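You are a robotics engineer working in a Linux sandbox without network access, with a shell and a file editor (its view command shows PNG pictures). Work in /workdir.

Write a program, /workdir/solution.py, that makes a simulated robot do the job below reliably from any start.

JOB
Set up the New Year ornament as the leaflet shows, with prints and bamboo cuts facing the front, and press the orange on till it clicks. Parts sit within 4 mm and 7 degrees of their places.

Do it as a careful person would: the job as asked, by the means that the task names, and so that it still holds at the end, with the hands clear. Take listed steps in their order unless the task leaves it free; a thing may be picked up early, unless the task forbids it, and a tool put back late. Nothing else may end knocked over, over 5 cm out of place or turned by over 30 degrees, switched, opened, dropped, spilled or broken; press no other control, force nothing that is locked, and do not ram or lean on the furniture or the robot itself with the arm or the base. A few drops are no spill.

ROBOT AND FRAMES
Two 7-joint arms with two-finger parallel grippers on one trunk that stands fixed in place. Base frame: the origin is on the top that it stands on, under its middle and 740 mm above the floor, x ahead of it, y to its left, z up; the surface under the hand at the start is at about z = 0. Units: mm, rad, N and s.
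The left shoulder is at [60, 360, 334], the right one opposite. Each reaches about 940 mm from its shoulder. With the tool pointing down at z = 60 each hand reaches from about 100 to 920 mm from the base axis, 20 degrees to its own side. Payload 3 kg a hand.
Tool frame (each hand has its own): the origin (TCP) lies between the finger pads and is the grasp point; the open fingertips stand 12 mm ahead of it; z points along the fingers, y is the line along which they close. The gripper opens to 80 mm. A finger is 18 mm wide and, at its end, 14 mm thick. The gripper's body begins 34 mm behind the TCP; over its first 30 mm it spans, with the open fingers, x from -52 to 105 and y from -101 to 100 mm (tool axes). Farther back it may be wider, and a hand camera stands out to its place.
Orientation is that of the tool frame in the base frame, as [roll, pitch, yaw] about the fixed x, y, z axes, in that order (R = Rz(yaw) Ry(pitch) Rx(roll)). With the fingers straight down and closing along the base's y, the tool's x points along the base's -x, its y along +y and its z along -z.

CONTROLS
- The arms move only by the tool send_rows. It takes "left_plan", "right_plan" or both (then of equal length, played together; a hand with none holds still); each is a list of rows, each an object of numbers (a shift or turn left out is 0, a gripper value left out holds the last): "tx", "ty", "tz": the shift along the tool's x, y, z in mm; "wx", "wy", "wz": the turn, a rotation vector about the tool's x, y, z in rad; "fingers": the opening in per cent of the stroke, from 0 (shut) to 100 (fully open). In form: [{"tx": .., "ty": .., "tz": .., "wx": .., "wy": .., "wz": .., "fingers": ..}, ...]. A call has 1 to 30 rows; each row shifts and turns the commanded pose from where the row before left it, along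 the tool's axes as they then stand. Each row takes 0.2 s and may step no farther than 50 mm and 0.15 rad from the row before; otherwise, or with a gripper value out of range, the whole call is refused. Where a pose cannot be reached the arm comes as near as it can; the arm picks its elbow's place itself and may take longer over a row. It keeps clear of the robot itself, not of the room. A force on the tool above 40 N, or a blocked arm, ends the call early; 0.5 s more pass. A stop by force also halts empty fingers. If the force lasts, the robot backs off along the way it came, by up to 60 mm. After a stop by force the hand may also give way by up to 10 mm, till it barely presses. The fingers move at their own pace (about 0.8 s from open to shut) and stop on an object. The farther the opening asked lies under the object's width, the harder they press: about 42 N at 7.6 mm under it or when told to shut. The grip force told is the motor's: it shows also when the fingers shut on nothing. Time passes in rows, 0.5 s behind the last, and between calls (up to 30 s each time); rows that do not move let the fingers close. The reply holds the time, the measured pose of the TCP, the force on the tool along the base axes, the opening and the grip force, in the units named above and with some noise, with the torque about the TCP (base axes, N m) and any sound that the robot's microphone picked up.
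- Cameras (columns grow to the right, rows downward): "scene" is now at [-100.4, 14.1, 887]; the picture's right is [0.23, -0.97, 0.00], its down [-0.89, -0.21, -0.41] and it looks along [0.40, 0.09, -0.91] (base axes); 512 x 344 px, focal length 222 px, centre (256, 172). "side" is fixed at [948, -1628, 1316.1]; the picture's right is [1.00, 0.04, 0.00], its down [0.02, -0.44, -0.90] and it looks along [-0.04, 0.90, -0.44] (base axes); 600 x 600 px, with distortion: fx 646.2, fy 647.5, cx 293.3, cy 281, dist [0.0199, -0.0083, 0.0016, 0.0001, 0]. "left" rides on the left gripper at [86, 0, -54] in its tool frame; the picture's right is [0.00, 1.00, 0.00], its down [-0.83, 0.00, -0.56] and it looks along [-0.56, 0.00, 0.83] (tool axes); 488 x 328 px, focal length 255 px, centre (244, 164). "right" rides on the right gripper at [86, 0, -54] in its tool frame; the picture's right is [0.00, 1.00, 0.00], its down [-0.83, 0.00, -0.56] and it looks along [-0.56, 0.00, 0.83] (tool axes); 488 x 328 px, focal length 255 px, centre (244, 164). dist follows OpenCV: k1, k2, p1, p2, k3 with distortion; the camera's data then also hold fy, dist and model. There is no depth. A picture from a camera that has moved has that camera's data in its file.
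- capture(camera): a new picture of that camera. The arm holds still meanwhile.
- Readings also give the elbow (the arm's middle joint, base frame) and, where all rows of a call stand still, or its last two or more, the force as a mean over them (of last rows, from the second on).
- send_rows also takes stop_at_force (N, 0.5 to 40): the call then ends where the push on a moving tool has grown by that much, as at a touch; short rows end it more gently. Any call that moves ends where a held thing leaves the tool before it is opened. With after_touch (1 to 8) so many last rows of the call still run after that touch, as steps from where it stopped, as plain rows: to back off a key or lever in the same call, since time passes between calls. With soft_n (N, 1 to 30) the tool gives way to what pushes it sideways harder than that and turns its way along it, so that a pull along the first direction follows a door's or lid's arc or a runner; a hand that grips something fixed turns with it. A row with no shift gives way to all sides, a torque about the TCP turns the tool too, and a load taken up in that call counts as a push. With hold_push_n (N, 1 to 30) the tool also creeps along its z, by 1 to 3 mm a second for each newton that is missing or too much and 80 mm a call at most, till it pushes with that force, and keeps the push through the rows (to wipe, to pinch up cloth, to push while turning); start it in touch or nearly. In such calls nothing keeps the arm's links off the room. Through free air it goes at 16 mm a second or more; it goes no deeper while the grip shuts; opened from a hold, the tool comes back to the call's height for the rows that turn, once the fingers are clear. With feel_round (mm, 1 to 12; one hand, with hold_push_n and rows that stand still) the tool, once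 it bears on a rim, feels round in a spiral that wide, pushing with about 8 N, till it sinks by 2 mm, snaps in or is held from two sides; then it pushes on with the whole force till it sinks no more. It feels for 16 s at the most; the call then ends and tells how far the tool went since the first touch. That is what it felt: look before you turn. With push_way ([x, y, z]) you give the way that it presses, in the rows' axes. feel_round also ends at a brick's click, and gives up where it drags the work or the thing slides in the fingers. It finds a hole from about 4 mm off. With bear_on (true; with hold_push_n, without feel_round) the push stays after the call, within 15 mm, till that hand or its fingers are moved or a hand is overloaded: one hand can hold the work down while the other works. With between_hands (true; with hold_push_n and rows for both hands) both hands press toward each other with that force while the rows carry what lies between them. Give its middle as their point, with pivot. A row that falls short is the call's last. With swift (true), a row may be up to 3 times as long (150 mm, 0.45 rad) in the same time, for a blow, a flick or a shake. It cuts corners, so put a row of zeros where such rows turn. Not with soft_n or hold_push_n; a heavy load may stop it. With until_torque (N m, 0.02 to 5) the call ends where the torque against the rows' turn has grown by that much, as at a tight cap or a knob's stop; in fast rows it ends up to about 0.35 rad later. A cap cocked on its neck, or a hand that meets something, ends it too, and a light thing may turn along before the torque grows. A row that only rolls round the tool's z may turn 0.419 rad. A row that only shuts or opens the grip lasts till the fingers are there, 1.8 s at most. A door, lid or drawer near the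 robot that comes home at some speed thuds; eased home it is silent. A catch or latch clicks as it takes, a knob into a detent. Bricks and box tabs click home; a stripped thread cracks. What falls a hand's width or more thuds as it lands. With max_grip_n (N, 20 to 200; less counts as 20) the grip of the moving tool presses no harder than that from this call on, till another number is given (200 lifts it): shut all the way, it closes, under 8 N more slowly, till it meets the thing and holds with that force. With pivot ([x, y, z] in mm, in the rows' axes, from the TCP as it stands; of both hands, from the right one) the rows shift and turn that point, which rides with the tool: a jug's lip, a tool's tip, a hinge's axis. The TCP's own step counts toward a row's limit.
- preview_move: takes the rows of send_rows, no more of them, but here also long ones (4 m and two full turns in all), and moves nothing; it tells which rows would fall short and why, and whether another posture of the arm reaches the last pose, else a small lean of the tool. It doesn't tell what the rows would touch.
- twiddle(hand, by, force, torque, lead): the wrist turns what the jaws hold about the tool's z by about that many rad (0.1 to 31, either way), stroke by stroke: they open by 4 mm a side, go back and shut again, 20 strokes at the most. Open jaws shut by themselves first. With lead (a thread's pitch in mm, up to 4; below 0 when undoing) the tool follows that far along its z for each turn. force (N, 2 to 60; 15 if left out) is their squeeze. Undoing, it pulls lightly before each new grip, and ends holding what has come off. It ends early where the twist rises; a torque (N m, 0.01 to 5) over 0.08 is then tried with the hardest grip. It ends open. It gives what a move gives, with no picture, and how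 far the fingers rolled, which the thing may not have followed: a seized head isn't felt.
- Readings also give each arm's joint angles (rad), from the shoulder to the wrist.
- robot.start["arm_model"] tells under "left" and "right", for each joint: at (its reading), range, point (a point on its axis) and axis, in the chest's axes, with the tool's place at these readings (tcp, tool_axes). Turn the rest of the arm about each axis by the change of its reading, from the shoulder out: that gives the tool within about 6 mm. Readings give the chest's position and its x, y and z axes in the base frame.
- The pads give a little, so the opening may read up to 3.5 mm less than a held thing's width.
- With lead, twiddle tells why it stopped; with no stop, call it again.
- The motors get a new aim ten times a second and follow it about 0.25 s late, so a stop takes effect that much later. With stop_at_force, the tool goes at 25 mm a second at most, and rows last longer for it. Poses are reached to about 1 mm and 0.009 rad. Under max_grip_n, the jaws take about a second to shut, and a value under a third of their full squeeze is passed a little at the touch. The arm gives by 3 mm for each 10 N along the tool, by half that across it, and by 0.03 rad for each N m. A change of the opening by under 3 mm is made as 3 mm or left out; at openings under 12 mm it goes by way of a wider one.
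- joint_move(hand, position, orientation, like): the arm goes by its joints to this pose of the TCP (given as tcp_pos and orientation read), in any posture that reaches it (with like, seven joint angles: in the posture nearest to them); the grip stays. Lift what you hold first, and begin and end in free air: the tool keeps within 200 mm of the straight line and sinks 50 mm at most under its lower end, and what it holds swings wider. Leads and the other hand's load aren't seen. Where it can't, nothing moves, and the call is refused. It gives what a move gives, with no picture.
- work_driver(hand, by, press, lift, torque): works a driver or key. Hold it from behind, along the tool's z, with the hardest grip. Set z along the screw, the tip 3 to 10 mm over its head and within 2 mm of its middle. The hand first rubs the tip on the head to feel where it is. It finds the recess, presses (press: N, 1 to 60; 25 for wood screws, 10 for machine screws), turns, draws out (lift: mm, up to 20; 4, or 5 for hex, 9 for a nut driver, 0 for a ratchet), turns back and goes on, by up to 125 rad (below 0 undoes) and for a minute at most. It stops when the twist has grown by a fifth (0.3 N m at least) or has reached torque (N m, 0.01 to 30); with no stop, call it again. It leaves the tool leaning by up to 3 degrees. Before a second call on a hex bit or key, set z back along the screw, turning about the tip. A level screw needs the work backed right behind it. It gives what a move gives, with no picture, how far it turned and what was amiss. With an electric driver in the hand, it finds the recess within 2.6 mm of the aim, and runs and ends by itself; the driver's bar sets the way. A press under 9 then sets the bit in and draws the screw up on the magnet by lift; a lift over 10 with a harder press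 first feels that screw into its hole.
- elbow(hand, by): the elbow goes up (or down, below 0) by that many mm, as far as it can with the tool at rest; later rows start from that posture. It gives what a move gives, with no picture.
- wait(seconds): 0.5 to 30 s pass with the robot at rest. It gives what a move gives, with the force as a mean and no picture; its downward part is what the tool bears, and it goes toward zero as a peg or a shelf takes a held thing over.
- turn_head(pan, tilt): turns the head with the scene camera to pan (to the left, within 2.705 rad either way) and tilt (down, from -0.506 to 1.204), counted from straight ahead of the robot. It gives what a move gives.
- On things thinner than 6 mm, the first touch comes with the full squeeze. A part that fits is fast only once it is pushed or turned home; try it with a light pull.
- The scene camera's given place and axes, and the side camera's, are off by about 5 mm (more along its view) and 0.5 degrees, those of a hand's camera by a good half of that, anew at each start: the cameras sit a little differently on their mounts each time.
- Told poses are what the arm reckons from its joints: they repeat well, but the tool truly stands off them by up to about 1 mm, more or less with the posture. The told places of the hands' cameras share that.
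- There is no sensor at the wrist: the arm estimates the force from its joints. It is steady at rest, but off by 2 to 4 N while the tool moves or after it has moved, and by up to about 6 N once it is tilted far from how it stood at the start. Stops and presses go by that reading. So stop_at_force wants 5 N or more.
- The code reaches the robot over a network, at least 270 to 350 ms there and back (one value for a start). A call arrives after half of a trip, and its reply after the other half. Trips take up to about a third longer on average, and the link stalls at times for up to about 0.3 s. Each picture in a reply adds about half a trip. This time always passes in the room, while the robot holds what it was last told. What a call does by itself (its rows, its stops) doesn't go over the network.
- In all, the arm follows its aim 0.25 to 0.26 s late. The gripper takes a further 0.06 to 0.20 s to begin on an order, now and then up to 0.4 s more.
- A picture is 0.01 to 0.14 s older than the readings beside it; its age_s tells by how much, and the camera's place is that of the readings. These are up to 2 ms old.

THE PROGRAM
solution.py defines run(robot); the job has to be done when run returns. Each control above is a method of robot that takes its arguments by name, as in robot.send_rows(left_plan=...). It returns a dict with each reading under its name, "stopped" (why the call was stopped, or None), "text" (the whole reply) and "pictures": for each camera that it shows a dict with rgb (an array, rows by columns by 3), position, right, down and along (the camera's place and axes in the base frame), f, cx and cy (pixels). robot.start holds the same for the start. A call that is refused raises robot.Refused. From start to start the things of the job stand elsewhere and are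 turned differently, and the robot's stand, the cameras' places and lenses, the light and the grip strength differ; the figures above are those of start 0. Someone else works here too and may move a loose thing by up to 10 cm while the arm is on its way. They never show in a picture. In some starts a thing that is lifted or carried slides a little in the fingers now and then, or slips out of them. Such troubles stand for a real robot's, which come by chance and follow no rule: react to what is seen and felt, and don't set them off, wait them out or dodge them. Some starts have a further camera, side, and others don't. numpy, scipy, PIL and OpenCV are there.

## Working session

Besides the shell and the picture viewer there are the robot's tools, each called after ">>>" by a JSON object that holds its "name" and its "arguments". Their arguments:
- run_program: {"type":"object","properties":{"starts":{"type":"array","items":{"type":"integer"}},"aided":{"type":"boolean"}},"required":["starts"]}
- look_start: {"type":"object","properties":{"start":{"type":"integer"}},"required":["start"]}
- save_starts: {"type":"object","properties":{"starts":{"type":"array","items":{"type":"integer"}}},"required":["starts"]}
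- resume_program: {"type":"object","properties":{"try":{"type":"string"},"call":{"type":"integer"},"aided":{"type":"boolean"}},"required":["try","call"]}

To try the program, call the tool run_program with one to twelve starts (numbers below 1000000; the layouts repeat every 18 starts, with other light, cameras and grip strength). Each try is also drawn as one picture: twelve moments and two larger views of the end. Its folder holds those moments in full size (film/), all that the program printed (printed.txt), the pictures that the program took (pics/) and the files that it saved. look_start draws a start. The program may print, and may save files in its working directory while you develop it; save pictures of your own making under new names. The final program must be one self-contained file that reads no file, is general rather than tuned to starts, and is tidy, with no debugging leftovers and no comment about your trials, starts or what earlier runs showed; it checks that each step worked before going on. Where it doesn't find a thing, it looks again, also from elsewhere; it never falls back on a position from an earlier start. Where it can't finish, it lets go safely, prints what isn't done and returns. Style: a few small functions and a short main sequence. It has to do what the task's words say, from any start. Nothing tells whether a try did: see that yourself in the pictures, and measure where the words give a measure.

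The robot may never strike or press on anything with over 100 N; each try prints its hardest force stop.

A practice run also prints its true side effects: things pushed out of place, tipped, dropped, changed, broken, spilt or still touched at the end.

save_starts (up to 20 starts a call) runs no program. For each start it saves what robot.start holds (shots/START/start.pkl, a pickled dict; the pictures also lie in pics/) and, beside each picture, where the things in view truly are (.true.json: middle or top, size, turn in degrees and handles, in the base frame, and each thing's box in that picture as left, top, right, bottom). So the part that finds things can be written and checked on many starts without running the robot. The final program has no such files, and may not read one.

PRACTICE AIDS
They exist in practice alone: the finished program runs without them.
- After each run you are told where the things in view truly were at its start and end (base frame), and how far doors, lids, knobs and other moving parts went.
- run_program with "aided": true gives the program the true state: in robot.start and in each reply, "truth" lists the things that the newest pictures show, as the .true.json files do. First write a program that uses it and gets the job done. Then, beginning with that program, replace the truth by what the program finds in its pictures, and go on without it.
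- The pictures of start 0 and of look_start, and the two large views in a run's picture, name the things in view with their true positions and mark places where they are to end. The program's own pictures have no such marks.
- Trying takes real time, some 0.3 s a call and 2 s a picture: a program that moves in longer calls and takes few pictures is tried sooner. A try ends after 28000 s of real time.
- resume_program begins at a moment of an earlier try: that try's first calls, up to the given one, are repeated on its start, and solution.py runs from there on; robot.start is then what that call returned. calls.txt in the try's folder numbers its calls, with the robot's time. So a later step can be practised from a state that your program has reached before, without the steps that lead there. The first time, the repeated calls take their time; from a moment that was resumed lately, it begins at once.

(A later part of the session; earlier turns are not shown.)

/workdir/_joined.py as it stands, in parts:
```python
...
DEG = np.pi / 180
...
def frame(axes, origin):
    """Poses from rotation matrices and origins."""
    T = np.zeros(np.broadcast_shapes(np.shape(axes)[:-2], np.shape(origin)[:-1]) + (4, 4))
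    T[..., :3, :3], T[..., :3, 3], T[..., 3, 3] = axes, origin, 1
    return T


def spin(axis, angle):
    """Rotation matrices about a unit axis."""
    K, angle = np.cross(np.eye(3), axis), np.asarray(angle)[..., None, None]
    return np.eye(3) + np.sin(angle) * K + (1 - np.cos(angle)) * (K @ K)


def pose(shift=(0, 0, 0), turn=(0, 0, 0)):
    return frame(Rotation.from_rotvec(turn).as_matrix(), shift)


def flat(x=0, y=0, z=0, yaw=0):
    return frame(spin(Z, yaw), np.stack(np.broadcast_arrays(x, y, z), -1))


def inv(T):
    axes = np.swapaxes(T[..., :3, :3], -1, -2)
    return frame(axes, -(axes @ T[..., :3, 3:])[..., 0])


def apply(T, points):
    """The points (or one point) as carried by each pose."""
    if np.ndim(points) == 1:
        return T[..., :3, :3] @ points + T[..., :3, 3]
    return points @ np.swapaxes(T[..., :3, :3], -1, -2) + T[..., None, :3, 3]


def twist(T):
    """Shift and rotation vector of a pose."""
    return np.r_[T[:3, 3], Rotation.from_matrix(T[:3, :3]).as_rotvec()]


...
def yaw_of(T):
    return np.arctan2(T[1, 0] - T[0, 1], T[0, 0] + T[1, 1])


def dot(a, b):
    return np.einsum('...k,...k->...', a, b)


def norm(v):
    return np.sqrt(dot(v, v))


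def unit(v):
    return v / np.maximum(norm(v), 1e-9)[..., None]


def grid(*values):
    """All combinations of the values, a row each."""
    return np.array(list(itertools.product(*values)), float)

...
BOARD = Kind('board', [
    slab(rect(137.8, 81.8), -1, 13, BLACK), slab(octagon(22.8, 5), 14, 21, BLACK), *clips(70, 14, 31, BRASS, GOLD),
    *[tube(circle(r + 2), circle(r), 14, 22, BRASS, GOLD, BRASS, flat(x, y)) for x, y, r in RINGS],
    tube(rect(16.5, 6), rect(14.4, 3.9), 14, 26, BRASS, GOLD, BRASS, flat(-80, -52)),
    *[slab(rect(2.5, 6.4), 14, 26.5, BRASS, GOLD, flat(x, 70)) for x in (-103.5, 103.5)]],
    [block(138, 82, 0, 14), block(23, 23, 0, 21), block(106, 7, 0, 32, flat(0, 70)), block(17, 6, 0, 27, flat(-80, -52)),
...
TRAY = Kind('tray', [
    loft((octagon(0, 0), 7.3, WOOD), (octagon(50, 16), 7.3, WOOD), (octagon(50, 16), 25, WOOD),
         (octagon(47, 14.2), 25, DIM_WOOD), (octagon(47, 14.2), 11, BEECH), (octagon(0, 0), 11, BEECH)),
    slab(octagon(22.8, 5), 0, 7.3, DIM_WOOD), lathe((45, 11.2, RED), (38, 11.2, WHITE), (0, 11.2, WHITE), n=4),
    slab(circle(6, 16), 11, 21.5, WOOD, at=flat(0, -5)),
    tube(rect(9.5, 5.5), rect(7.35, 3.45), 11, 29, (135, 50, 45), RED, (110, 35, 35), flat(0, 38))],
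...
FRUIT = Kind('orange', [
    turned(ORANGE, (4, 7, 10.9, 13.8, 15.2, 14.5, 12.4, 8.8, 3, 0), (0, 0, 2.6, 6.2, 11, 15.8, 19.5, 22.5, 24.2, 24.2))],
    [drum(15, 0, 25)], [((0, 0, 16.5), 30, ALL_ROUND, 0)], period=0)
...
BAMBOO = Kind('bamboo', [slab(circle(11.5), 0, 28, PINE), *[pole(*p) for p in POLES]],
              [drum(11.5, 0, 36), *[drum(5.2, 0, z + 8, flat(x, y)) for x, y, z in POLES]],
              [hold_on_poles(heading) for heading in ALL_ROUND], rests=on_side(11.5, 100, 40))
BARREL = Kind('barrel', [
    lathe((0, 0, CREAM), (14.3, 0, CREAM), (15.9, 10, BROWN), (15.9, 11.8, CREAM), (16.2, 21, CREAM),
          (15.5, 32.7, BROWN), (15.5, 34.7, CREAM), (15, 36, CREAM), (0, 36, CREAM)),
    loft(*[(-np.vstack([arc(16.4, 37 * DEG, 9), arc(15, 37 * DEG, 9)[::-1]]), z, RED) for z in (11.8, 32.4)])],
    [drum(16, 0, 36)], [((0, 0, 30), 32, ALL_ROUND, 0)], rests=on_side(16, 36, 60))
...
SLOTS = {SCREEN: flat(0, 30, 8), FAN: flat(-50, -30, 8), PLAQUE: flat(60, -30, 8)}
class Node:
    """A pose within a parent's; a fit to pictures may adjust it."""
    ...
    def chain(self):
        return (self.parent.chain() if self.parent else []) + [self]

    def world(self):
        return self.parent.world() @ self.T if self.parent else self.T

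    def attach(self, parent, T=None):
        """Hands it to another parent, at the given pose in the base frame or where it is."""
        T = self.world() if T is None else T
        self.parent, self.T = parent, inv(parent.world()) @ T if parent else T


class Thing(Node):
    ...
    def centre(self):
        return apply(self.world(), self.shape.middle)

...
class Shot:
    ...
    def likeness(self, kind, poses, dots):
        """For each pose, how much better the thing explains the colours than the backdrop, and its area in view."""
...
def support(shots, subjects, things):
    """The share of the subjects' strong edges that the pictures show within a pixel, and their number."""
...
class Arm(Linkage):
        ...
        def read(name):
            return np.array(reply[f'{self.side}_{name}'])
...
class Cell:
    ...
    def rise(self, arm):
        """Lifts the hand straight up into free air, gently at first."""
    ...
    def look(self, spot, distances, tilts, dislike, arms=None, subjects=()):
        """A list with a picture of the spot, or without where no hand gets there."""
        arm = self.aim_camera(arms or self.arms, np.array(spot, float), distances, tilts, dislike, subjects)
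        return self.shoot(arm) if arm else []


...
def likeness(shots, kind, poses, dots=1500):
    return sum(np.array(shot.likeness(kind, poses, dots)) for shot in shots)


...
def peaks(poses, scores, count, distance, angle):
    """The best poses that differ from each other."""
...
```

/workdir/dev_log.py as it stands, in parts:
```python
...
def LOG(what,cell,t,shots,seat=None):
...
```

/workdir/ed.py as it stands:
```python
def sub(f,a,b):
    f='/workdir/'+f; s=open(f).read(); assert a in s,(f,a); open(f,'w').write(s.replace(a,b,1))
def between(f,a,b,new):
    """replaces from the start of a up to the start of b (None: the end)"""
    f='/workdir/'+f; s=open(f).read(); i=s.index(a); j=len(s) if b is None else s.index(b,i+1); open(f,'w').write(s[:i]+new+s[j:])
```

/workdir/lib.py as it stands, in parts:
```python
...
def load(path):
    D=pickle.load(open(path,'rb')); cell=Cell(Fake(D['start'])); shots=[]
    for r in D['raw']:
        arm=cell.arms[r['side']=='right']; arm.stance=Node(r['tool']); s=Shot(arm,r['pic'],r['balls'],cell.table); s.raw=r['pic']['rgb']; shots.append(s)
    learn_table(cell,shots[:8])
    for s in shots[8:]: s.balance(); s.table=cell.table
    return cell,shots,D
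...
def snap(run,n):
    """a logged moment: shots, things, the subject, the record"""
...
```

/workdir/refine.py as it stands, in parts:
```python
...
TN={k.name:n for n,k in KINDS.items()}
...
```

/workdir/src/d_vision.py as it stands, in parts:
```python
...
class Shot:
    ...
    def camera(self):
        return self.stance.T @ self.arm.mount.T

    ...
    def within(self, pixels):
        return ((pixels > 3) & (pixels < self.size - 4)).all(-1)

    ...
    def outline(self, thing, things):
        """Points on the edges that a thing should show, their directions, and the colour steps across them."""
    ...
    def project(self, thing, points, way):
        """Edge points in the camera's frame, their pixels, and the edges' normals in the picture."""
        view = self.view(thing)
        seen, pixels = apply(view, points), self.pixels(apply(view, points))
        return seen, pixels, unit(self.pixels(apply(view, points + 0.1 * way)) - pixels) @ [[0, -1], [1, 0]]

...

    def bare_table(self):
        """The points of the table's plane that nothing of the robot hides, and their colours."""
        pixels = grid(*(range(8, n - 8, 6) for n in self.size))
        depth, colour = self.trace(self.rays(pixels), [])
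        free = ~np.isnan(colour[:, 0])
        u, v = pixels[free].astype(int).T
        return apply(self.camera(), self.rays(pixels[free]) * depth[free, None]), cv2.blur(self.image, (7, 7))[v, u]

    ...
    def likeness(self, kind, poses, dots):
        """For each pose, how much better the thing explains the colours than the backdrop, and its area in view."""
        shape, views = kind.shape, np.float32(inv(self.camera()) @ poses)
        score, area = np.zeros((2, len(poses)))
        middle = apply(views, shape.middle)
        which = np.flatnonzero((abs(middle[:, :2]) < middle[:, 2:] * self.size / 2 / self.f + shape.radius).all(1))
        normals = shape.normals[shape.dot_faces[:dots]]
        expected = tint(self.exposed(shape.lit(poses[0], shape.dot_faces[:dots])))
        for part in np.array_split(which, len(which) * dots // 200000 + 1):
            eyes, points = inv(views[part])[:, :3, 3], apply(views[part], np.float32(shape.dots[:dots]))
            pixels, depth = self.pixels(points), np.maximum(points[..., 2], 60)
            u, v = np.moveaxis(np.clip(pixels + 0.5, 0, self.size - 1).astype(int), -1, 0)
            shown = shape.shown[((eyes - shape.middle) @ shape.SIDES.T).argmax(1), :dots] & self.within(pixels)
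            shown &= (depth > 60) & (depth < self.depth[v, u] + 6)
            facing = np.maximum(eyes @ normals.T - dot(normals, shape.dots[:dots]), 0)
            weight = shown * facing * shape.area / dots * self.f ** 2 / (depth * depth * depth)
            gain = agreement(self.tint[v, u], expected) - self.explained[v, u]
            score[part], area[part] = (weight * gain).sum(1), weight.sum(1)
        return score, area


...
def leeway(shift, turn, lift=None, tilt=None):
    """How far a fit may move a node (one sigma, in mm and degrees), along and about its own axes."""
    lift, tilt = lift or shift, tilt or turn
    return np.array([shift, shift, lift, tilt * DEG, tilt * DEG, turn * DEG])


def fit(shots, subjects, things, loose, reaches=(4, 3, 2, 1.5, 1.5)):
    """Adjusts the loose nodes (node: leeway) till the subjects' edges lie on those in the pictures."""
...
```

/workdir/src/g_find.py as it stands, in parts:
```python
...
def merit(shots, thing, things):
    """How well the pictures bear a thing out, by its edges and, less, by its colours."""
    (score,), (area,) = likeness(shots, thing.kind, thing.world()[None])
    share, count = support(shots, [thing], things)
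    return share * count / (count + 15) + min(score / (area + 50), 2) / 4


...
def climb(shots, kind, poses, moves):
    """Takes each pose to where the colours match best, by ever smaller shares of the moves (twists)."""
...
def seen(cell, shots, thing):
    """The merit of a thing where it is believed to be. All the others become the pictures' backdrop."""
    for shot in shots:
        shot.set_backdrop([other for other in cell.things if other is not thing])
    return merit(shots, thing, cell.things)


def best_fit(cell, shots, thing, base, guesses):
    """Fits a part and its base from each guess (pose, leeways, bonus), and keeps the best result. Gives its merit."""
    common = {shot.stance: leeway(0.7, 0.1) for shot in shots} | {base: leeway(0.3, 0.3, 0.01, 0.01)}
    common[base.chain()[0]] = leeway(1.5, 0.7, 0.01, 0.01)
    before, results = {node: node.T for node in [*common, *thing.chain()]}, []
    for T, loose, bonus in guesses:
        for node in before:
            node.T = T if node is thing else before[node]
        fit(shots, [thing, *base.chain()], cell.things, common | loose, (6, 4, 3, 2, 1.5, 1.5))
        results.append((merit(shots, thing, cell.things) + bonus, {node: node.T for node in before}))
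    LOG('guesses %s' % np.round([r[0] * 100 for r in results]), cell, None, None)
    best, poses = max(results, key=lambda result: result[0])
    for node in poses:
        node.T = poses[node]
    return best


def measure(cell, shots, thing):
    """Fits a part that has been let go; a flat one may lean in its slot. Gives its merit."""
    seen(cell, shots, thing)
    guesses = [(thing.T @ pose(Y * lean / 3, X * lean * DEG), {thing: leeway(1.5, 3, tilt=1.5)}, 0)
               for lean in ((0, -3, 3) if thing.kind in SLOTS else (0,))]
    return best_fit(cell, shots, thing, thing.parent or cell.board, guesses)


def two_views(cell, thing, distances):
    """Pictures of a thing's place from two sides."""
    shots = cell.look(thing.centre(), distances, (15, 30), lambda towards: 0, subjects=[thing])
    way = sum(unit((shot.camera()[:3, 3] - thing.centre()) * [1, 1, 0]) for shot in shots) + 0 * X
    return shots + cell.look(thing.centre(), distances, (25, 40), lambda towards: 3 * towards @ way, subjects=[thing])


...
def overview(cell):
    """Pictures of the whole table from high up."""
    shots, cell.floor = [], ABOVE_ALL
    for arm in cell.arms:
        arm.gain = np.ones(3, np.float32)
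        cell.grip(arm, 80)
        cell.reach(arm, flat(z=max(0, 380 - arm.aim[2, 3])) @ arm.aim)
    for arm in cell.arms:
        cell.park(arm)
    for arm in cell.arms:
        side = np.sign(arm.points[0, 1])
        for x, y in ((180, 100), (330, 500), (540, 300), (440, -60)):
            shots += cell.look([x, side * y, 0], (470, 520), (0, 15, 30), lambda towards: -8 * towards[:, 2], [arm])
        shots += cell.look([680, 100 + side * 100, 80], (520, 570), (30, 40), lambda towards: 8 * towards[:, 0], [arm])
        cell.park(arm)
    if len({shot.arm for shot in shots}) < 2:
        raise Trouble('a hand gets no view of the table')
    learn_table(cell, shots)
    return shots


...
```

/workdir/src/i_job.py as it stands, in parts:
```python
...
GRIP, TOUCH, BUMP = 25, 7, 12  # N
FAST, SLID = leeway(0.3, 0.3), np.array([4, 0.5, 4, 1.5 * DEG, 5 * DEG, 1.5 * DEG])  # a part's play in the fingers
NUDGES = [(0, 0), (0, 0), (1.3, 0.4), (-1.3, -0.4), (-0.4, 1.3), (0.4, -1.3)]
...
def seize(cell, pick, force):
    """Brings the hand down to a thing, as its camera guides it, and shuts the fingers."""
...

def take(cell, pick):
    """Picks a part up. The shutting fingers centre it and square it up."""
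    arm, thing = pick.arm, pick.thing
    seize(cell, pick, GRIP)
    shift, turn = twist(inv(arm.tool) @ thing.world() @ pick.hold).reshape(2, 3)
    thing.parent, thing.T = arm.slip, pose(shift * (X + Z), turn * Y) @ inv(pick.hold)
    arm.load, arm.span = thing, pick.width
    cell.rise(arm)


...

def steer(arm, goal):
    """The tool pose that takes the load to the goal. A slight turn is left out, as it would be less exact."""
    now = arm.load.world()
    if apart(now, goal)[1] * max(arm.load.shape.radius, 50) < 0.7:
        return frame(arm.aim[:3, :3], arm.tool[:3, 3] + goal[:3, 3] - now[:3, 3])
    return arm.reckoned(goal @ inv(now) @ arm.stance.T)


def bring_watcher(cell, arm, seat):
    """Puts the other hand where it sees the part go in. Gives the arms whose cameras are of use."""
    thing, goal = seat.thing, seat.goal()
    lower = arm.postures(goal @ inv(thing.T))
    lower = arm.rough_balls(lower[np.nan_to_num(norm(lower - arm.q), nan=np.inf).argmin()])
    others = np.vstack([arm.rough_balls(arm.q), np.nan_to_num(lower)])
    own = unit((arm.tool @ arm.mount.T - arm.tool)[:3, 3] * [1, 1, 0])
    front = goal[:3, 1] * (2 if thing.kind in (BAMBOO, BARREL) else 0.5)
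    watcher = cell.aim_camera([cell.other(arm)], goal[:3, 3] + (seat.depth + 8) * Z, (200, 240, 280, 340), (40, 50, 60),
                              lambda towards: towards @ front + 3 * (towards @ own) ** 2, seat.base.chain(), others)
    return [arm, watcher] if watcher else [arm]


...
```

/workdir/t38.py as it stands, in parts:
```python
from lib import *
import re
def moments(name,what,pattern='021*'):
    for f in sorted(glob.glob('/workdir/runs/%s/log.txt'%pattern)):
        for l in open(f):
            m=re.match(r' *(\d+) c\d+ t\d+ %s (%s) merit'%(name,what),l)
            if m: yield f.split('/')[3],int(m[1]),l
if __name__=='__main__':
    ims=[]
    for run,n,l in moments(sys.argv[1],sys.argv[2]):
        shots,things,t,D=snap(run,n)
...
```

View /workdir/pics/show.png

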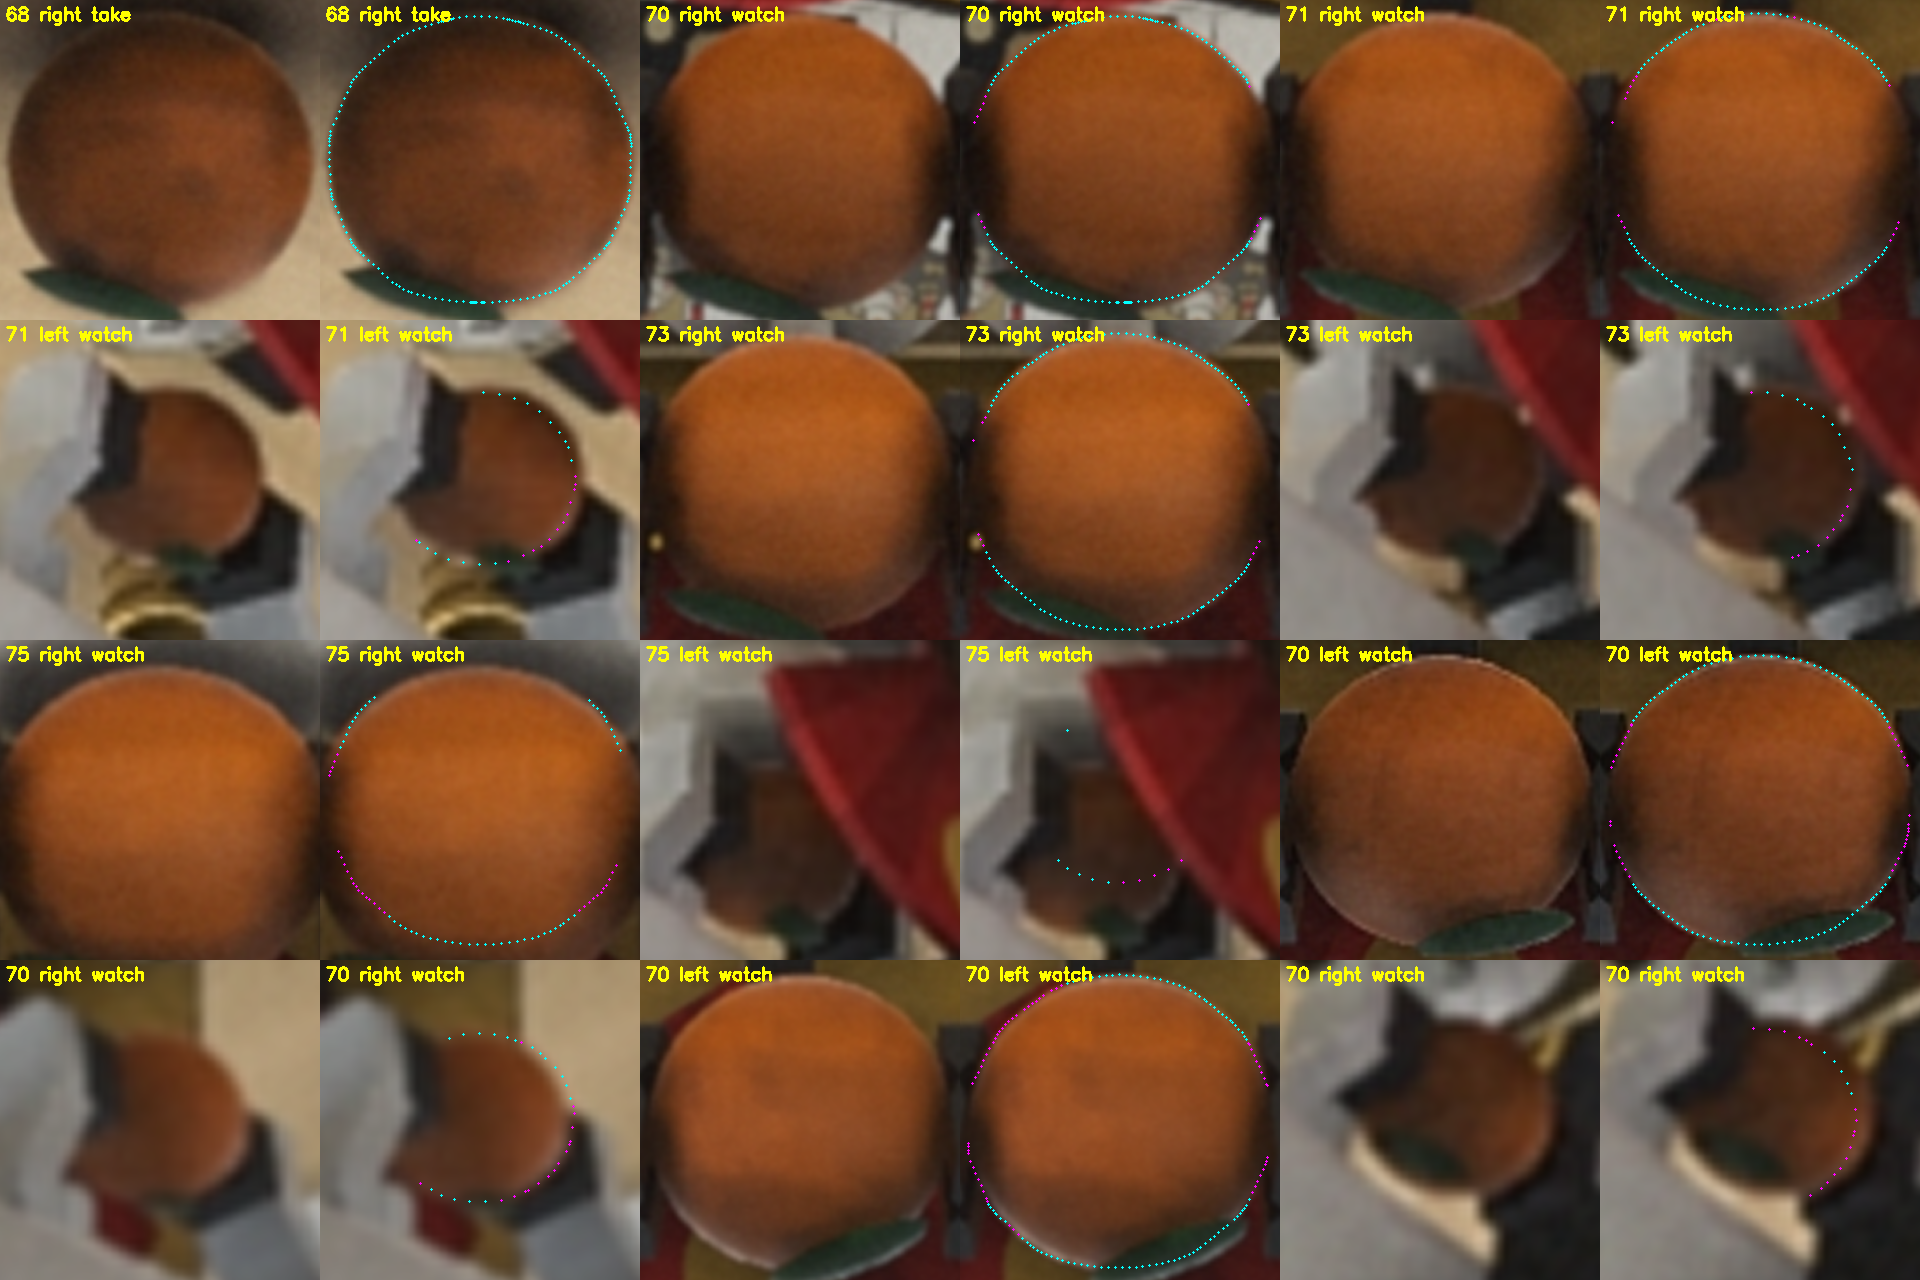

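```bash
cd /workdir && cat > t44.py <<'E'
import re,glob,sys,numpy as np
for f in sorted(glob.glob('/workdir/runs/%s/log.txt'%sys.argv[1])):
    g=None;last=None
    for l in open(f):
        if 'guesses' in l: g=np.array(re.findall(r'-?\d+',l),float); continue
        if 'gripped' in l: last=np.zeros(6)
        m=re.match(r' *(\d+) c\d+ t\d+ (.*?) watch merit (\S+) (.*?) miss (.*?) err \[(.*?)\] yaw (\S+) tilt (\S+) slip \[(.*)\]',l)
        if m:
            s=np.array(m[9].split(),float)
            if g.argmax()>0 and not(f.split('/')[3]=='021_start8'): print(f.split('/')[3][9:],m[1],m[2],len(m[4].split()),g,'d',np.round(s-last,0),'err',m[6],m[7],m[8])
            last=s
E
python t44.py '021*'
```

```text
1 16 screen 1 [-34. -40.  67.] d [-0. -0.  0.  0.  0.  0.] err  2.2  1.5 -5.4 0 7/0
1 18 screen 2 [22. 41.  3.] d [ 8. -0.  0. -1. -7.  1.] err 1.7 0.3 0.4 -0 7/7
1 71 orange 2 [72. 74. 67.] d [  1.   0.  -0.  -2.  -8. -20.] err -0.7 -0.2 -0.2 0 8/0
1 75 orange 2 [68. 59. 75.] d [-8.  0.  9. -1.  5.  0.] err  6.8 -1.8 -8.6 0 5/8
10 26 tray 1 [ 59.  58. 131.] d [0. 0. 0. 0. 0. 0.] err -0.6 -0.3  0.1 0 1/1
10 69 orange 1 [ 95. 113.  95.] d [ 0.  0. -0.  0.  0.  0.] err -0.9 -1.7  0.8 -0 4/3
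10 71 orange 2 [ 80.  75. 102.] d [-1.  0.  0.  0.  0. -0.] err -0.6 -1.1  0.7 0 0/1
13 16 screen 1 [13. 55. 53.] d [ 0. -0.  0.  0.  0.  0.] err -0.  -0.4  1.9 -1 0/0
15 60 small mochi 2 [92. 94. 92.] d [ 0.  0.  0. -0.  1. -0.] err -0.5 -0.2 -0.1 -0 1/0
15 133 plaque 1 [94. 99. 98.] d [ 0.  0. -0.  0.  0.  0.] err -1.5  0.  -2.5 -0 1/0
16 61 small mochi 2 [115. 117. 115.] d [-0.  0.  0. -0.  1.  0.] err -0.4  1.1 -0.2 -0 1/0
16 70 orange 2 [75. 77. 74.] d [ 3. -0. -2.  3. -5. 19.] err -0.2  3.3  0.3 -0 5/0
4 60 small mochi 2 [ 99. 103.  88.] d [-0. -0.  0.  0.  2.  0.] err -0.1  0.1 -0.5 0 1/0
6 16 screen 1 [71. 77. 66.] d [-0.  0. -0.  0.  0.  0.] err -0.4 -0.2  0.  -0 0/0
6 66 orange 1 [ 97. 125. 113.] d [ 0.  0. -0.  0.  0.  0.] err 0.9 0.5 0.8 -0 1/0
6 120 barrel 1 [111. 112. 110.] d [-0.  0. -0.  0.  0.  0.] err  1.2  0.2 -0.4 -1 2/1
9 16 screen 1 [  4. -14.  60.] d [-0.  0.  0.  0.  0.  0.] err  1.7  8.6 -1.3 1 6/0
9 17 screen 2 [65. 73. 81.] d [ 9.  0.  2. -2. -2.  1.] err  0.6  1.2 -0.6 1 3/6
9 18 screen 2 [103. 125. 123.] d [ 4. -0.  2. -0. -4.  0.] err  1.2 -0.2  0.2 -1 4/4
9 67 orange 1 [62. 80. 70.] d [-0. -0. -0.  0.  0.  0.] err -2.3  0.2  0.5 -0 1/0
9 68 orange 2 [ 98.  86. 106.] d [ -0.  -1.   0.   2. -10.  30.] err -0.3 -0.7 -0.2 0 10/1
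9 80 tub 2 [113. 115. 113.] d [-0.  0.  0. -0. -0. -0.] err -0.3 -0.1  0.7 0 0/0
9 122 barrel 1 [59. 67. 65.] d [-0. -0. -0.  0.  0.  0.] err -0.2  0.2  1.5 -2 1/0
9 132 plaque 1 [75. 77. 72.] d [0. 0. 0. 0. 0. 0.] err  0.8 -0.8  0.3 -0 1/0
```

```bash
cd /workdir && export OMP_NUM_THREADS=1 OPENBLAS_NUM_THREADS=1 && python - <<'E'
from ed import *
between('src/i_job.py',"FAST, SLID =","NUDGES",'''FAST, SLID = np.array([[0.3, 0.4, 0.3, DEG, 0.3 * DEG, DEG], [4, 0.4, 4, DEG, 5 * DEG, DEG]])  # play in the fingers
''')
between('src/i_job.py',"def take(","def steer",'''def along_pads(T):
    """What the shut fingers allow of a move in the tool's frame: they centre a part and square it up."""
    shift, turn = twist(T).reshape(2, 3)
    return pose(shift * (X + Z), turn * Y)


def take(cell, pick):
    """Picks a part up."""
    arm, thing = pick.arm, pick.thing
    seize(cell, pick, GRIP)
    thing.T = along_pads(inv(arm.tool) @ thing.world() @ pick.hold) @ inv(pick.hold)
    thing.parent, arm.slip.T, arm.load, arm.span = arm.slip, np.eye(4), thing, pick.width
    cell.rise(arm)


def watch(cell, arms, seat):
    """Measures the held part against its base. It may have slid in the fingers, and a round one may have rolled."""
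    shots, thing, slip = cell.shoot(*arms), seat.thing, arms[0].slip
    slip.T = np.eye(4)
    seen(cell, shots, thing)
    tips, rolls = (0.1 if thing.kind is FRUIT else 1), (1 if thing.kind in (TRAY, BAMBOO, BARREL) else 0.01)
    (x, y, z), tcp = thing.T[:3, :3], inv(thing.T)[:3, 3]
    moves = np.array([np.r_[4 * x, 0 * x], np.r_[4 * z, 0 * z], np.r_[np.cross(tcp, y), y] * tips / 15,
                      np.r_[0 * Z, Z] * rolls / 8])
    slid = inv(slip.world()) @ climb(shots, thing.kind, thing.world()[None], moves)[0][0]
    free = {slip: SLID * [1, 1, 1, 1, tips, 1], thing: leeway(0.01, 5 * rolls, tilt=0.01)}
    best_fit(cell, shots, thing, seat.base, [(thing.T, {slip: FAST}), (thing.T, free), (slid, free)])
    thing.T, slip.T = along_pads(slip.T) @ thing.T, slip.T @ inv(along_pads(slip.T))
    LOG('watch', cell, thing, shots, seat)
    return shots


''')
sub('src/i_job.py',"(2 if thing.kind in (BAMBOO, BARREL) else 0.5)","(2 if thing.kind in (BAMBOO, BARREL, *SLOTS) else 0.5)")
between('src/g_find.py',"def best_fit","def two_views",'''def best_fit(cell, shots, thing, base, guesses):
    """Fits a part and its base from each guess (pose, leeways). The first holds unless another is clearly better."""
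    common = {shot.stance: leeway(0.7, 0.1) for shot in shots} | {base: leeway(0.3, 0.3, 0.01, 0.01)}
    common[base.chain()[0]] = leeway(1.5, 0.7, 0.01, 0.01)
    before, merits, results = {node: node.T for node in [*common, *thing.chain()]}, [], []
    for T, loose in guesses:
        for node in before:
            node.T = T if node is thing else before[node]
        fit(shots, [thing, *base.chain()], cell.things, common | loose, (6, 4, 3, 2, 1.5, 1.5))
        merits.append(merit(shots, thing, cell.things))
        results.append({node: node.T for node in before})
    LOG('guesses %s' % np.round(np.array(merits) * 100), cell, None, None)
    best = np.argmax([max(merits[0] + 0.12, 0.75 / len(shots)), *merits[1:]])
    for node, T in results[best].items():
        node.T = T
    return merits[best]


def measure(cell, shots, thing):
    """Fits a part that has been let go; a flat one may lean in its slot. Gives its merit."""
    seen(cell, shots, thing)
    guesses = [(thing.T @ pose(Y * lean / 3, X * lean * DEG), {thing: leeway(1.5, 3, tilt=1.5)})
               for lean in ((0, -3, 3) if thing.kind in SLOTS else (0,))]
    return best_fit(cell, shots, thing, thing.parent or cell.board, guesses)


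''')
sub('src/d_vision.py',"""            weight = shown * facing * shape.area""","""            facing *= facing > 0.2 * depth  # a glancing view shows reflections
            weight = shown * facing * shape.area""")
sub('src/g_find.py',"""        shots += cell.look([680, 100 + side * 100, 80], (520, 570), (30, 40), lambda towards: 8 * towards[:, 0], [arm])
""","")
E
cat > t45.py <<'E'
"""replays watch moments from the true pose, as it is and with a made-up slide"""
from t38 import *
from refine import TN
import collections
rng=np.random.default_rng(1); G=[]
S.LOG=lambda w,*a:G.append(w) if 'guesses' in w else 0
class C:
    def shoot(s,*a): return s.shots
class St: pass
def trial(run,n,slide):
    shots,things,t,D=snap(run,n); u=min([u for u in D['truth'] if u['name']==TN[t.name]],key=lambda u:norm(u['centre']-t.centre()))
    if u['tilt']>0 or t.T[2,2]<np.cos(1.5*DEG) and t.kind is FRUIT: return
    true=t.T
    if t.kind is not FRUIT and (norm(u['centre']-t.centre())>1.5 or t.T[2,2]<np.cos(DEG)):
        if t.kind not in SLOTS: return
        true=flat(*u['centre'][:2],u['centre'][2]-u['size'][2]/2,u['yaw']*DEG)
    s0=shots[0]; arm=s0.arm; arm.slip=Node(np.eye(4),s0.stance); rel=inv(s0.stance.T)@true
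    if abs(apply(rel,t.shape.middle)[1])>.7 and t.kind in SLOTS: return
    e=np.r_[rng.normal(0,.4),0,rng.normal(0,.4),0,0,0]
    if slide: e=np.r_[rng.uniform(-5,5),0,-rng.uniform(0,10),0,rng.uniform(-4,4)*DEG*(t.kind is not FRUIT),0]
    t.parent,t.T=arm.slip,pose(e[:3],e[3:])@rel@flat(yaw=rng.uniform(-15,15)*DEG*(slide and t.kind in(TRAY,BAMBOO,BARREL)))
    c=C(); c.shots,c.things=shots,things; st=St(); st.thing,st.base=t,things[D['base']]; rel0=inv(st.base.world())@true
    if st.base.kind is not BOARD: st.base.attach([x for x in things if x.kind is BOARD][0])
    watch(c,[arm],st); E=inv(rel0)@inv(st.base.world())@t.world()
    return t.name,len(shots),norm(E[:2,3]),abs(E[2,3]),np.arccos(min(E[2,2],1))/DEG,abs(yaw_of(E))/DEG*(t.kind.period>0)
for name in sys.argv[2:]:
    M=list(moments(name,'watch')); M=M[::max(1,len(M)//int(sys.argv[1]))]
    for slide in (0,1):
        R=collections.defaultdict(list); bad=[]
        for run,n,l in M:
            r=trial(run,n,slide)
            if r:
                R[r[1]].append(r[2:])
                if (r[2]>1.5 or r[3]>2 or r[4]>2.5 or r[5]>3) and (r[1]==2 or not slide): bad.append('%s:%d%s%s'%(run[9:],n,np.round(r[2:],0),G[-1][7:]))
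        print(name,'slide' if slide else 'still',{k:(len(v),np.percentile(v,80,axis=0).round(1).tolist()) for k,v in R.items()},len(bad),' '.join(bad[:5]).replace('.','').replace('  ',' '),flush=True)
E
(python t45.py 20 screen plaque orange fan foot > o1.txt 2>&1 &) ; python t45.py 14 tray 'large mochi' 'small mochi' tub bamboo barrel > o2.txt 2>&1; sleep 20; cat o1.txt o2.txt
```

```text
screen still {1: (4, [0.7, 0.7, 0.2, 0.3]), 2: (9, [0.2, 0.3, 0.1, 0.1])} 0 
screen slide {1: (4, [8.0, 9.0, 2.3, 0.2]), 2: (9, [0.3, 0.7, 0.2, 0.1])} 1 15:20[2 8 0 1] [74 67 67]
plaque still {1: (4, [0.4, 0.3, 0.2, 0.1]), 2: (6, [0.2, 0.3, 0.1, 0.2])} 0 
plaque slide {1: (4, [5.4, 4.8, 2.7, 0.3]), 2: (6, [0.8, 2.6, 2.9, 0.3])} 3 10:134[1 2 3 0] [81 79 77] 10:135[1 3 3 0] [51 75 75] 10:137[1 3 3 0] [18 40 40]
orange still {1: (7, [0.6, 0.2, 0.1, 0.0]), 2: (7, [0.5, 0.2, 0.1, 0.0])} 1 4:70[3 6 1 0] [54 52 74]
orange slide {1: (7, [5.2, 5.0, 0.8, 0.0]), 2: (7, [1.8, 0.5, 0.9, 0.0])} 3 15:73[2 0 0 0] [47 72 69] 4:68[2 0 0 0] [12 11 81] 4:70[2 4 0 0] [30 52 66]
fan still {1: (8, [0.6, 0.4, 0.1, 0.1]), 2: (24, [0.4, 0.4, 0.1, 0.1])} 1 9:49[0 2 0 0] [78 92 93]
fan slide {1: (8, [5.4, 5.5, 3.2, 0.2]), 2: (24, [1.7, 0.9, 0.7, 0.1])} 6 1:51[2 1 1 0] [ 88 107 105] 1:52[2 1 1 0] [ 83 111 109] 6:48[3 1 3 0] [85 84 84] 9:48[3 9 3 0] [93 93 96] 9:49[5 0 3 0] [84 89 89]
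foot still {1: (10, [0.2, 0.2, 0.1, 0.1]), 2: (10, [0.2, 0.1, 0.1, 0.1])} 0 
tray still {1: (8, [0.1, 0.1, 0.2, 0.1]), 2: (9, [0.1, 0.1, 0.2, 0.1])} 0 
tray slide {1: (8, [1.9, 5.8, 1.5, 4.4]), 2: (9, [0.1, 0.1, 0.1, 0.1])} 0 
large mochi still {1: (8, [0.4, 0.2, 0.1, 0.0]), 2: (8, [0.2, 0.1, 0.1, 0.0])} 0 
large mochi slide {1: (8, [0.4, 0.2, 0.8, 0.0]), 2: (8, [0.1, 0.1, 0.7, 0.0])} 0 
small mochi still {1: (8, [0.2, 0.1, 0.1, 0.0]), 2: (7, [0.5, 0.2, 0.2, 0.0])} 0 
small mochi slide {1: (8, [3.5, 5.4, 1.9, 0.0]), 2: (7, [0.5, 0.2, 2.0, 0.0])} 1 17:58[0 6 2 0] [-5 23 22]
tub still {1: (15, [0.3, 0.1, 0.2, 0.0])} 0 
tub slide {1: (15, [0.7, 0.3, 0.3, 0.0])} 0 
bamboo still {1: (11, [0.4, 0.4, 0.2, 0.4])} 1 16:101[4 0 0 0] [83 76 37]
bamboo slide {1: (11, [5.3, 4.7, 2.9, 7.5])} 0 
barrel still {1: (6, [0.3, 0.3, 0.1, 0.2]), 2: (7, [0.4, 0.1, 0.1, 0.2])} 0 
barrel slide {1: (6, [0.3, 0.3, 0.3, 0.6]), 2: (7, [0.4, 0.1, 0.3, 10.6])} 2 16:128[ 1 0 3 13] [36 41 49] 17:128[ 0 0 0 16] [ 13 11 105]
```

```bash
cd /workdir && export OMP_NUM_THREADS=1 OPENBLAS_NUM_THREADS=1 && python - <<'E'
s=open('t45.py').read()
s=s.replace("    watch(c,[arm],st);","""    rec=[]
    def m2(shots,thing,things):
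        E=inv(rel0)@inv(st.base.world())@t.world()
        rec.append(([(*support([s],[thing],things),*np.ravel(s.likeness(thing.kind,thing.world()[None],1500))) for s in shots],(norm(E[:2,3]),abs(E[2,3]),np.arccos(min(E[2,2],1))/DEG,abs(yaw_of(E))/DEG*(t.kind.period>0))))
        return 0
    S.merit=m2; ALL.append((t.name,slide,run,n,rec))
    watch(c,[arm],st);""").replace("class C:","ALL=[]\nclass C:").replace("for slide in (0,1):","for slide in (0,1,1):")
s=s[:s.index("        print(name,")]+"pickle.dump(ALL,open('cand_%s.pkl'%sys.argv[2][:4],'wb'))\n"
open('t46.py','w').write(s)
E
(timeout 560 python t46.py 40 screen plaque orange fan > o1.txt 2>&1 &) ; timeout 560 python t46.py 24 tray 'large mochi' 'small mochi' tub bamboo barrel foot > o2.txt 2>&1; sleep 5; cat o1.txt o2.txt; ls cand*
```

```text
cand_scre.pkl
cand_tray.pkl
```

```bash
cd /workdir && cat > t47.py <<'E'
import pickle,numpy as np,itertools,collections
A=pickle.load(open('cand_scre.pkl','rb'))+pickle.load(open('cand_tray.pkl','rb'))
def loss(e): return min(max(e[0]/1.5,e[1]/3,e[2]/2.5,e[3]/3),3)>1
def pooled(r,cw,k=None):
    sh,n,sc,ar=np.array(r).T; return (sh*n).sum()/(n.sum()+15)+cw*min(sc.sum()/(ar.sum()+50),2)
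def each(r,cw,k):
    sh,n,sc,ar=np.array(r).T; w=n/(n+k); v=ar/(ar+k*10)
    return (sh*w).sum()/(w.sum()+.1)+cw*(np.minimum(sc/(ar+1),2)*v).sum()/(v.sum()+.1)
def found(r,cw,k):
    sh,n,sc,ar=np.array(r).T
    return np.mean(sh*n/(n+k)+cw*np.minimum(sc/(ar+50),2))
for cams in (2,1):
  B=[a for a in A if len(a[4][0][0])==cams]; print(cams,'cams',len(B),'oracle',[sum(min(loss(e) for _,e in a[4]) for a in B if a[1]==s) for s in (0,1)],'of',[sum(a[1]==s for a in B) for s in (0,1)])
  for f,k in ((pooled,0),(each,30),(each,100),(found,15)):
    for cw in (.25,.12,0):
        row=[]
        for margin,floor in ((0,0),(.04,0),(.08,0),(.12,0),(.2,0),(.12,.5),(.12,.7)):
            bad=[0,0]
            for name,slide,run,n,rec in B:
                m=[f(r,cw,k) for r,_ in rec]; m[0]=max(m[0]+margin,floor); bad[slide]+=loss(rec[np.argmax(m)][1])
            row.append('%2d/%-3d'%tuple(bad))
        print('  %-7s%4d %.2f '%(f.__name__,k,cw),' '.join(row))
E
python t47.py
```

```text
2 cams 630 oracle [np.int64(0), np.int64(76)] of [210, 420]
  pooled    0 0.25   6/85   4/85   2/86   2/88   1/99   1/98   1/116
  pooled    0 0.12   4/85   3/85   1/88   1/89   0/99   1/98   1/133
  pooled    0 0.00   2/84   2/84   0/87   0/90   0/104  0/109  0/185
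  each     30 0.25   6/88   5/89   3/90   3/93   1/103  2/103  1/138
  each     30 0.12   3/86   2/87   1/88   1/91   0/98   1/96   0/154
  each     30 0.00   2/87   2/87   1/89   1/90   0/100  1/105  0/202
  each    100 0.25   6/88   4/89   3/90   3/91   1/101  1/102  1/136
  each    100 0.12   3/87   2/87   1/89   1/91   0/98   0/98   0/160
  each    100 0.00   2/85   2/86   1/88   1/89   0/101  1/108  0/203
  found    15 0.25   5/95   4/95   2/98   2/101  1/107  0/126  0/179
  found    15 0.12   3/90   2/91   1/92   1/94   0/107  0/131  0/217
  found    15 0.00   2/89   1/89   1/93   1/97   0/108  1/145  0/253
1 cams 285 oracle [np.int64(0), np.int64(78)] of [95, 190]
  pooled    0 0.25  10/90   8/92   6/92   4/93   3/94   3/99   3/107
  pooled    0 0.12  10/90   7/91   5/92   4/94   3/96   4/96   2/106
  pooled    0 0.00   8/88   7/89   5/95   4/96   3/97   2/98   1/125
  each     30 0.25   9/91   7/92   6/92   4/93   3/94   4/99   4/107
  each     30 0.12  10/88   7/90   6/91   5/93   3/95   5/97   1/111
  each     30 0.00   8/87   7/87   5/91   4/93   3/94   2/95   1/127
  each    100 0.25  10/91   7/92   6/92   4/94   3/95   4/100  3/107
  each    100 0.12  10/90   6/90   5/91   4/94   3/96   4/99   1/113
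  each    100 0.00   8/88   7/88   5/93   4/95   3/97   2/97   1/133
  found    15 0.25  10/90   8/92   6/92   4/93   3/94   3/99   3/107
  found    15 0.12  10/90   7/91   5/92   4/94   3/96   4/96   2/106
  found    15 0.00   8/88   7/89   5/95   4/96   3/97   2/98   1/125
```

```bash
cd /workdir && cat >> t47.py <<'E'
R=collections.defaultdict(list)
for name,slide,run,n,rec in A:
    if slide: R[name,len(rec[0][0])].append(min([e for _,e in rec],key=lambda e:max(e[0]/1.5,e[1]/3,e[2]/2.5,e[3]/3)))
for k,v in sorted(R.items()):
    bad=[np.round(e,1).tolist() for e in v if loss(e)]; print(k,len(bad),len(v),bad[:5])
E
python t47.py | tail -22
```

```text
('bamboo', 1) 12 22 [[5.4, 1.7, 0.6, 3.9], [0.5, 3.5, 0.6, 3.1], [3.8, 0.6, 0.2, 0.5], [2.5, 5.5, 3.4, 7.9], [3.4, 3.9, 1.2, 1.2]]
('bamboo', 2) 4 18 [[3.2, 2.2, 4.0, 4.5], [0.2, 5.0, 5.0, 2.8], [2.5, 0.2, 1.4, 0.3], [0.4, 3.6, 7.0, 3.0]]
('barrel', 1) 3 12 [[3.4, 4.3, 2.3, 7.2], [0.9, 0.1, 3.3, 14.3], [0.4, 9.6, 3.7, 13.6]]
('barrel', 2) 15 44 [[0.5, 0.2, 0.1, 7.4], [0.7, 2.4, 0.6, 5.5], [2.8, 4.1, 5.9, 0.6], [1.7, 7.3, 1.3, 3.1], [0.8, 0.8, 3.4, 9.5]]
('fan', 1) 12 16 [[0.4, 3.1, 2.8, 0.0], [1.6, 5.7, 2.4, 0.2], [5.4, 4.6, 2.0, 0.3], [0.2, 4.4, 3.5, 0.0], [0.8, 0.3, 2.8, 0.0]]
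('fan', 2) 7 48 [[1.9, 1.1, 0.2, 0.0], [1.7, 3.7, 1.7, 0.0], [1.0, 3.4, 1.7, 0.0], [1.8, 0.4, 1.1, 0.1], [0.8, 3.5, 1.4, 0.1]]
('foot', 1) 5 20 [[1.3, 4.0, 3.3, 0.4], [1.0, 4.1, 3.0, 0.2], [2.8, 7.1, 3.2, 0.8], [2.9, 0.9, 4.3, 0.0], [0.1, 9.7, 0.1, 0.2]]
('foot', 2) 9 60 [[1.1, 2.8, 3.1, 0.1], [0.1, 3.9, 0.4, 0.1], [0.2, 3.9, 0.5, 0.2], [0.5, 7.2, 2.1, 0.3], [0.6, 2.6, 2.6, 0.2]]
('large mochi', 1) 2 16 [[4.6, 3.5, 1.6, 0.0], [0.3, 0.4, 2.9, 0.0]]
('large mochi', 2) 5 48 [[2.8, 5.6, 2.9, 0.0], [0.2, 0.6, 5.9, 0.0], [0.8, 6.9, 1.3, 0.0], [4.0, 2.4, 3.2, 0.0], [1.2, 8.3, 1.3, 0.0]]
('orange', 1) 9 14 [[1.8, 0.9, 0.5, 0.0], [3.7, 1.8, 0.2, 0.0], [2.8, 1.7, 0.2, 0.0], [3.9, 5.6, 0.1, 0.0], [0.0, 7.2, 0.0, 0.0]]
('orange', 2) 4 14 [[4.0, 3.3, 0.4, 0.0], [2.0, 0.6, 0.0, 0.0], [1.7, 0.5, 0.1, 0.0], [3.5, 6.9, 0.5, 0.0]]
('plaque', 1) 4 8 [[1.5, 3.7, 0.8, 0.1], [0.7, 9.4, 2.2, 0.0], [0.5, 4.0, 0.8, 0.1], [1.2, 8.1, 2.7, 0.0]]
('plaque', 2) 4 12 [[1.0, 2.9, 2.8, 0.1], [1.1, 2.1, 3.6, 0.0], [1.0, 2.6, 3.1, 0.1], [0.9, 2.6, 3.0, 0.0]]
('screen', 1) 8 20 [[6.8, 6.8, 3.5, 0.0], [1.7, 6.0, 2.3, 0.0], [0.1, 8.1, 0.6, 0.1], [4.5, 4.0, 0.9, 0.1], [0.5, 3.5, 0.6, 0.0]]
('screen', 2) 2 54 [[0.2, 6.5, 0.1, 0.1], [2.3, 10.3, 2.5, 0.1]]
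('small mochi', 1) 10 16 [[3.6, 2.5, 4.3, 0.0], [1.0, 3.5, 3.1, 0.0], [2.6, 8.8, 2.4, 0.0], [0.2, 3.4, 4.2, 0.0], [1.6, 3.0, 1.9, 0.0]]
('small mochi', 2) 5 38 [[4.4, 6.0, 0.3, 0.0], [5.6, 3.6, 10.3, 0.0], [3.8, 4.6, 2.8, 0.0], [6.3, 6.1, 3.5, 0.0], [1.1, 6.4, 1.2, 0.0]]
('tray', 1) 5 16 [[0.9, 1.5, 3.0, 0.0], [3.7, 6.5, 7.7, 12.3], [2.4, 1.4, 3.3, 9.5], [1.2, 0.8, 0.5, 7.9], [0.4, 0.8, 1.7, 5.6]]
('tray', 2) 3 54 [[0.9, 0.4, 1.4, 4.0], [1.0, 0.9, 1.6, 5.3], [1.3, 0.8, 5.3, 6.8]]
('tub', 1) 8 30 [[4.2, 9.1, 3.3, 0.0], [2.1, 10.9, 1.7, 0.0], [3.2, 5.8, 1.2, 0.0], [1.6, 5.1, 2.6, 0.0], [0.7, 5.8, 0.7, 0.0]]
('tub', 2) 18 30 [[0.4, 7.1, 3.0, 0.0], [2.9, 6.5, 1.7, 0.0], [1.8, 1.7, 2.4, 0.0], [8.7, 0.1, 1.6, 0.0], [5.2, 0.2, 2.6, 0.0]]
```

```bash
cd /workdir && export OMP_NUM_THREADS=1 OPENBLAS_NUM_THREADS=1 && python - <<'E'
from ed import *
sub('src/d_vision.py',"    def bare_table(self):",'''    def edge_match(self, thing, things, poses):
        """For each pose near the thing's present one, how well its edges would lie on those in the picture."""
        points, way, steps = (a[::2] for a in self.outline(thing, things))
        if not len(points):
            return np.zeros(len(poses))
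        normals, soft = self.project(thing, points, way)[2], cv2.GaussianBlur(self.image, (0, 0), 1.2)
        pixels = self.pixels(apply(inv(self.camera()) @ poses, points))
        before, after = (cv2.remap(soft, np.float32(pixels + k * normals), None, cv2.INTER_LINEAR) for k in (-1.5, 1.5))
        answer = np.where(norm(steps) > 45, dot(after - before, unit(steps)), norm(after - before) / 2)
        return (np.clip(answer, 0, 25) * self.within(pixels)).sum(1) / (len(points) + 40)

    def bare_table(self):''')
sub('src/i_job.py',"    best_fit(cell, shots, thing, seat.base, [(thing.T, {slip: FAST}), (thing.T, free), (slid, free)])",
'''    tried = grid(range(-8, 9), range(-13, 4), np.array([-3, 0, 3]) * tips * DEG, np.array([-12, 0, 12]) * rolls * DEG)
    down = inv(arms[0].tool)[:3, 2] * (X + Z)
    shifts = np.outer(tried[:, 0], np.cross(Y, down)) + np.outer(tried[:, 1], down)
    poses = frame(spin(Y, tried[:, 2]), shifts) @ thing.T @ flat(yaw=tried[:, 3])
    scores = sum(shot.edge_match(thing, cell.things, slip.world() @ poses) for shot in shots)
    best_fit(cell, shots, thing, seat.base, [(thing.T, {slip: FAST}), (thing.T, free), (slid, free)] + [(T, free) for T in peaks(poses, scores, 2, 3, np.pi)])''')
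s=open('t46.py').read()
s=s.replace("arm.slip=Node","arm.tool=s0.stance.T; arm.slip=Node").replace("    if slide: e=np.r_[rng.uniform(-5,5),0,-rng.uniform(0,10),0,","    up=inv(arm.tool)[:3,2]*(X+Z)\n    if slide: e=np.r_[rng.uniform(-6,6)*np.cross(Y,up)+rng.uniform(0,12)*up,0,")
open('t46.py','w').write(s)
E
(timeout 570 python t46.py 16 screen plaque orange fan foot > o1.txt 2>&1 &) ; timeout 570 python t46.py 12 tray 'large mochi' 'small mochi' tub bamboo barrel > o2.txt 2>&1; sleep 5; cat o1.txt o2.txt; ls -l cand*
```

```text
-rw-r--r-- 1 agent agent 250128 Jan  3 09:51 cand_scre.pkl
-rw-r--r-- 1 agent agent 285552 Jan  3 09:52 cand_tray.pkl
```

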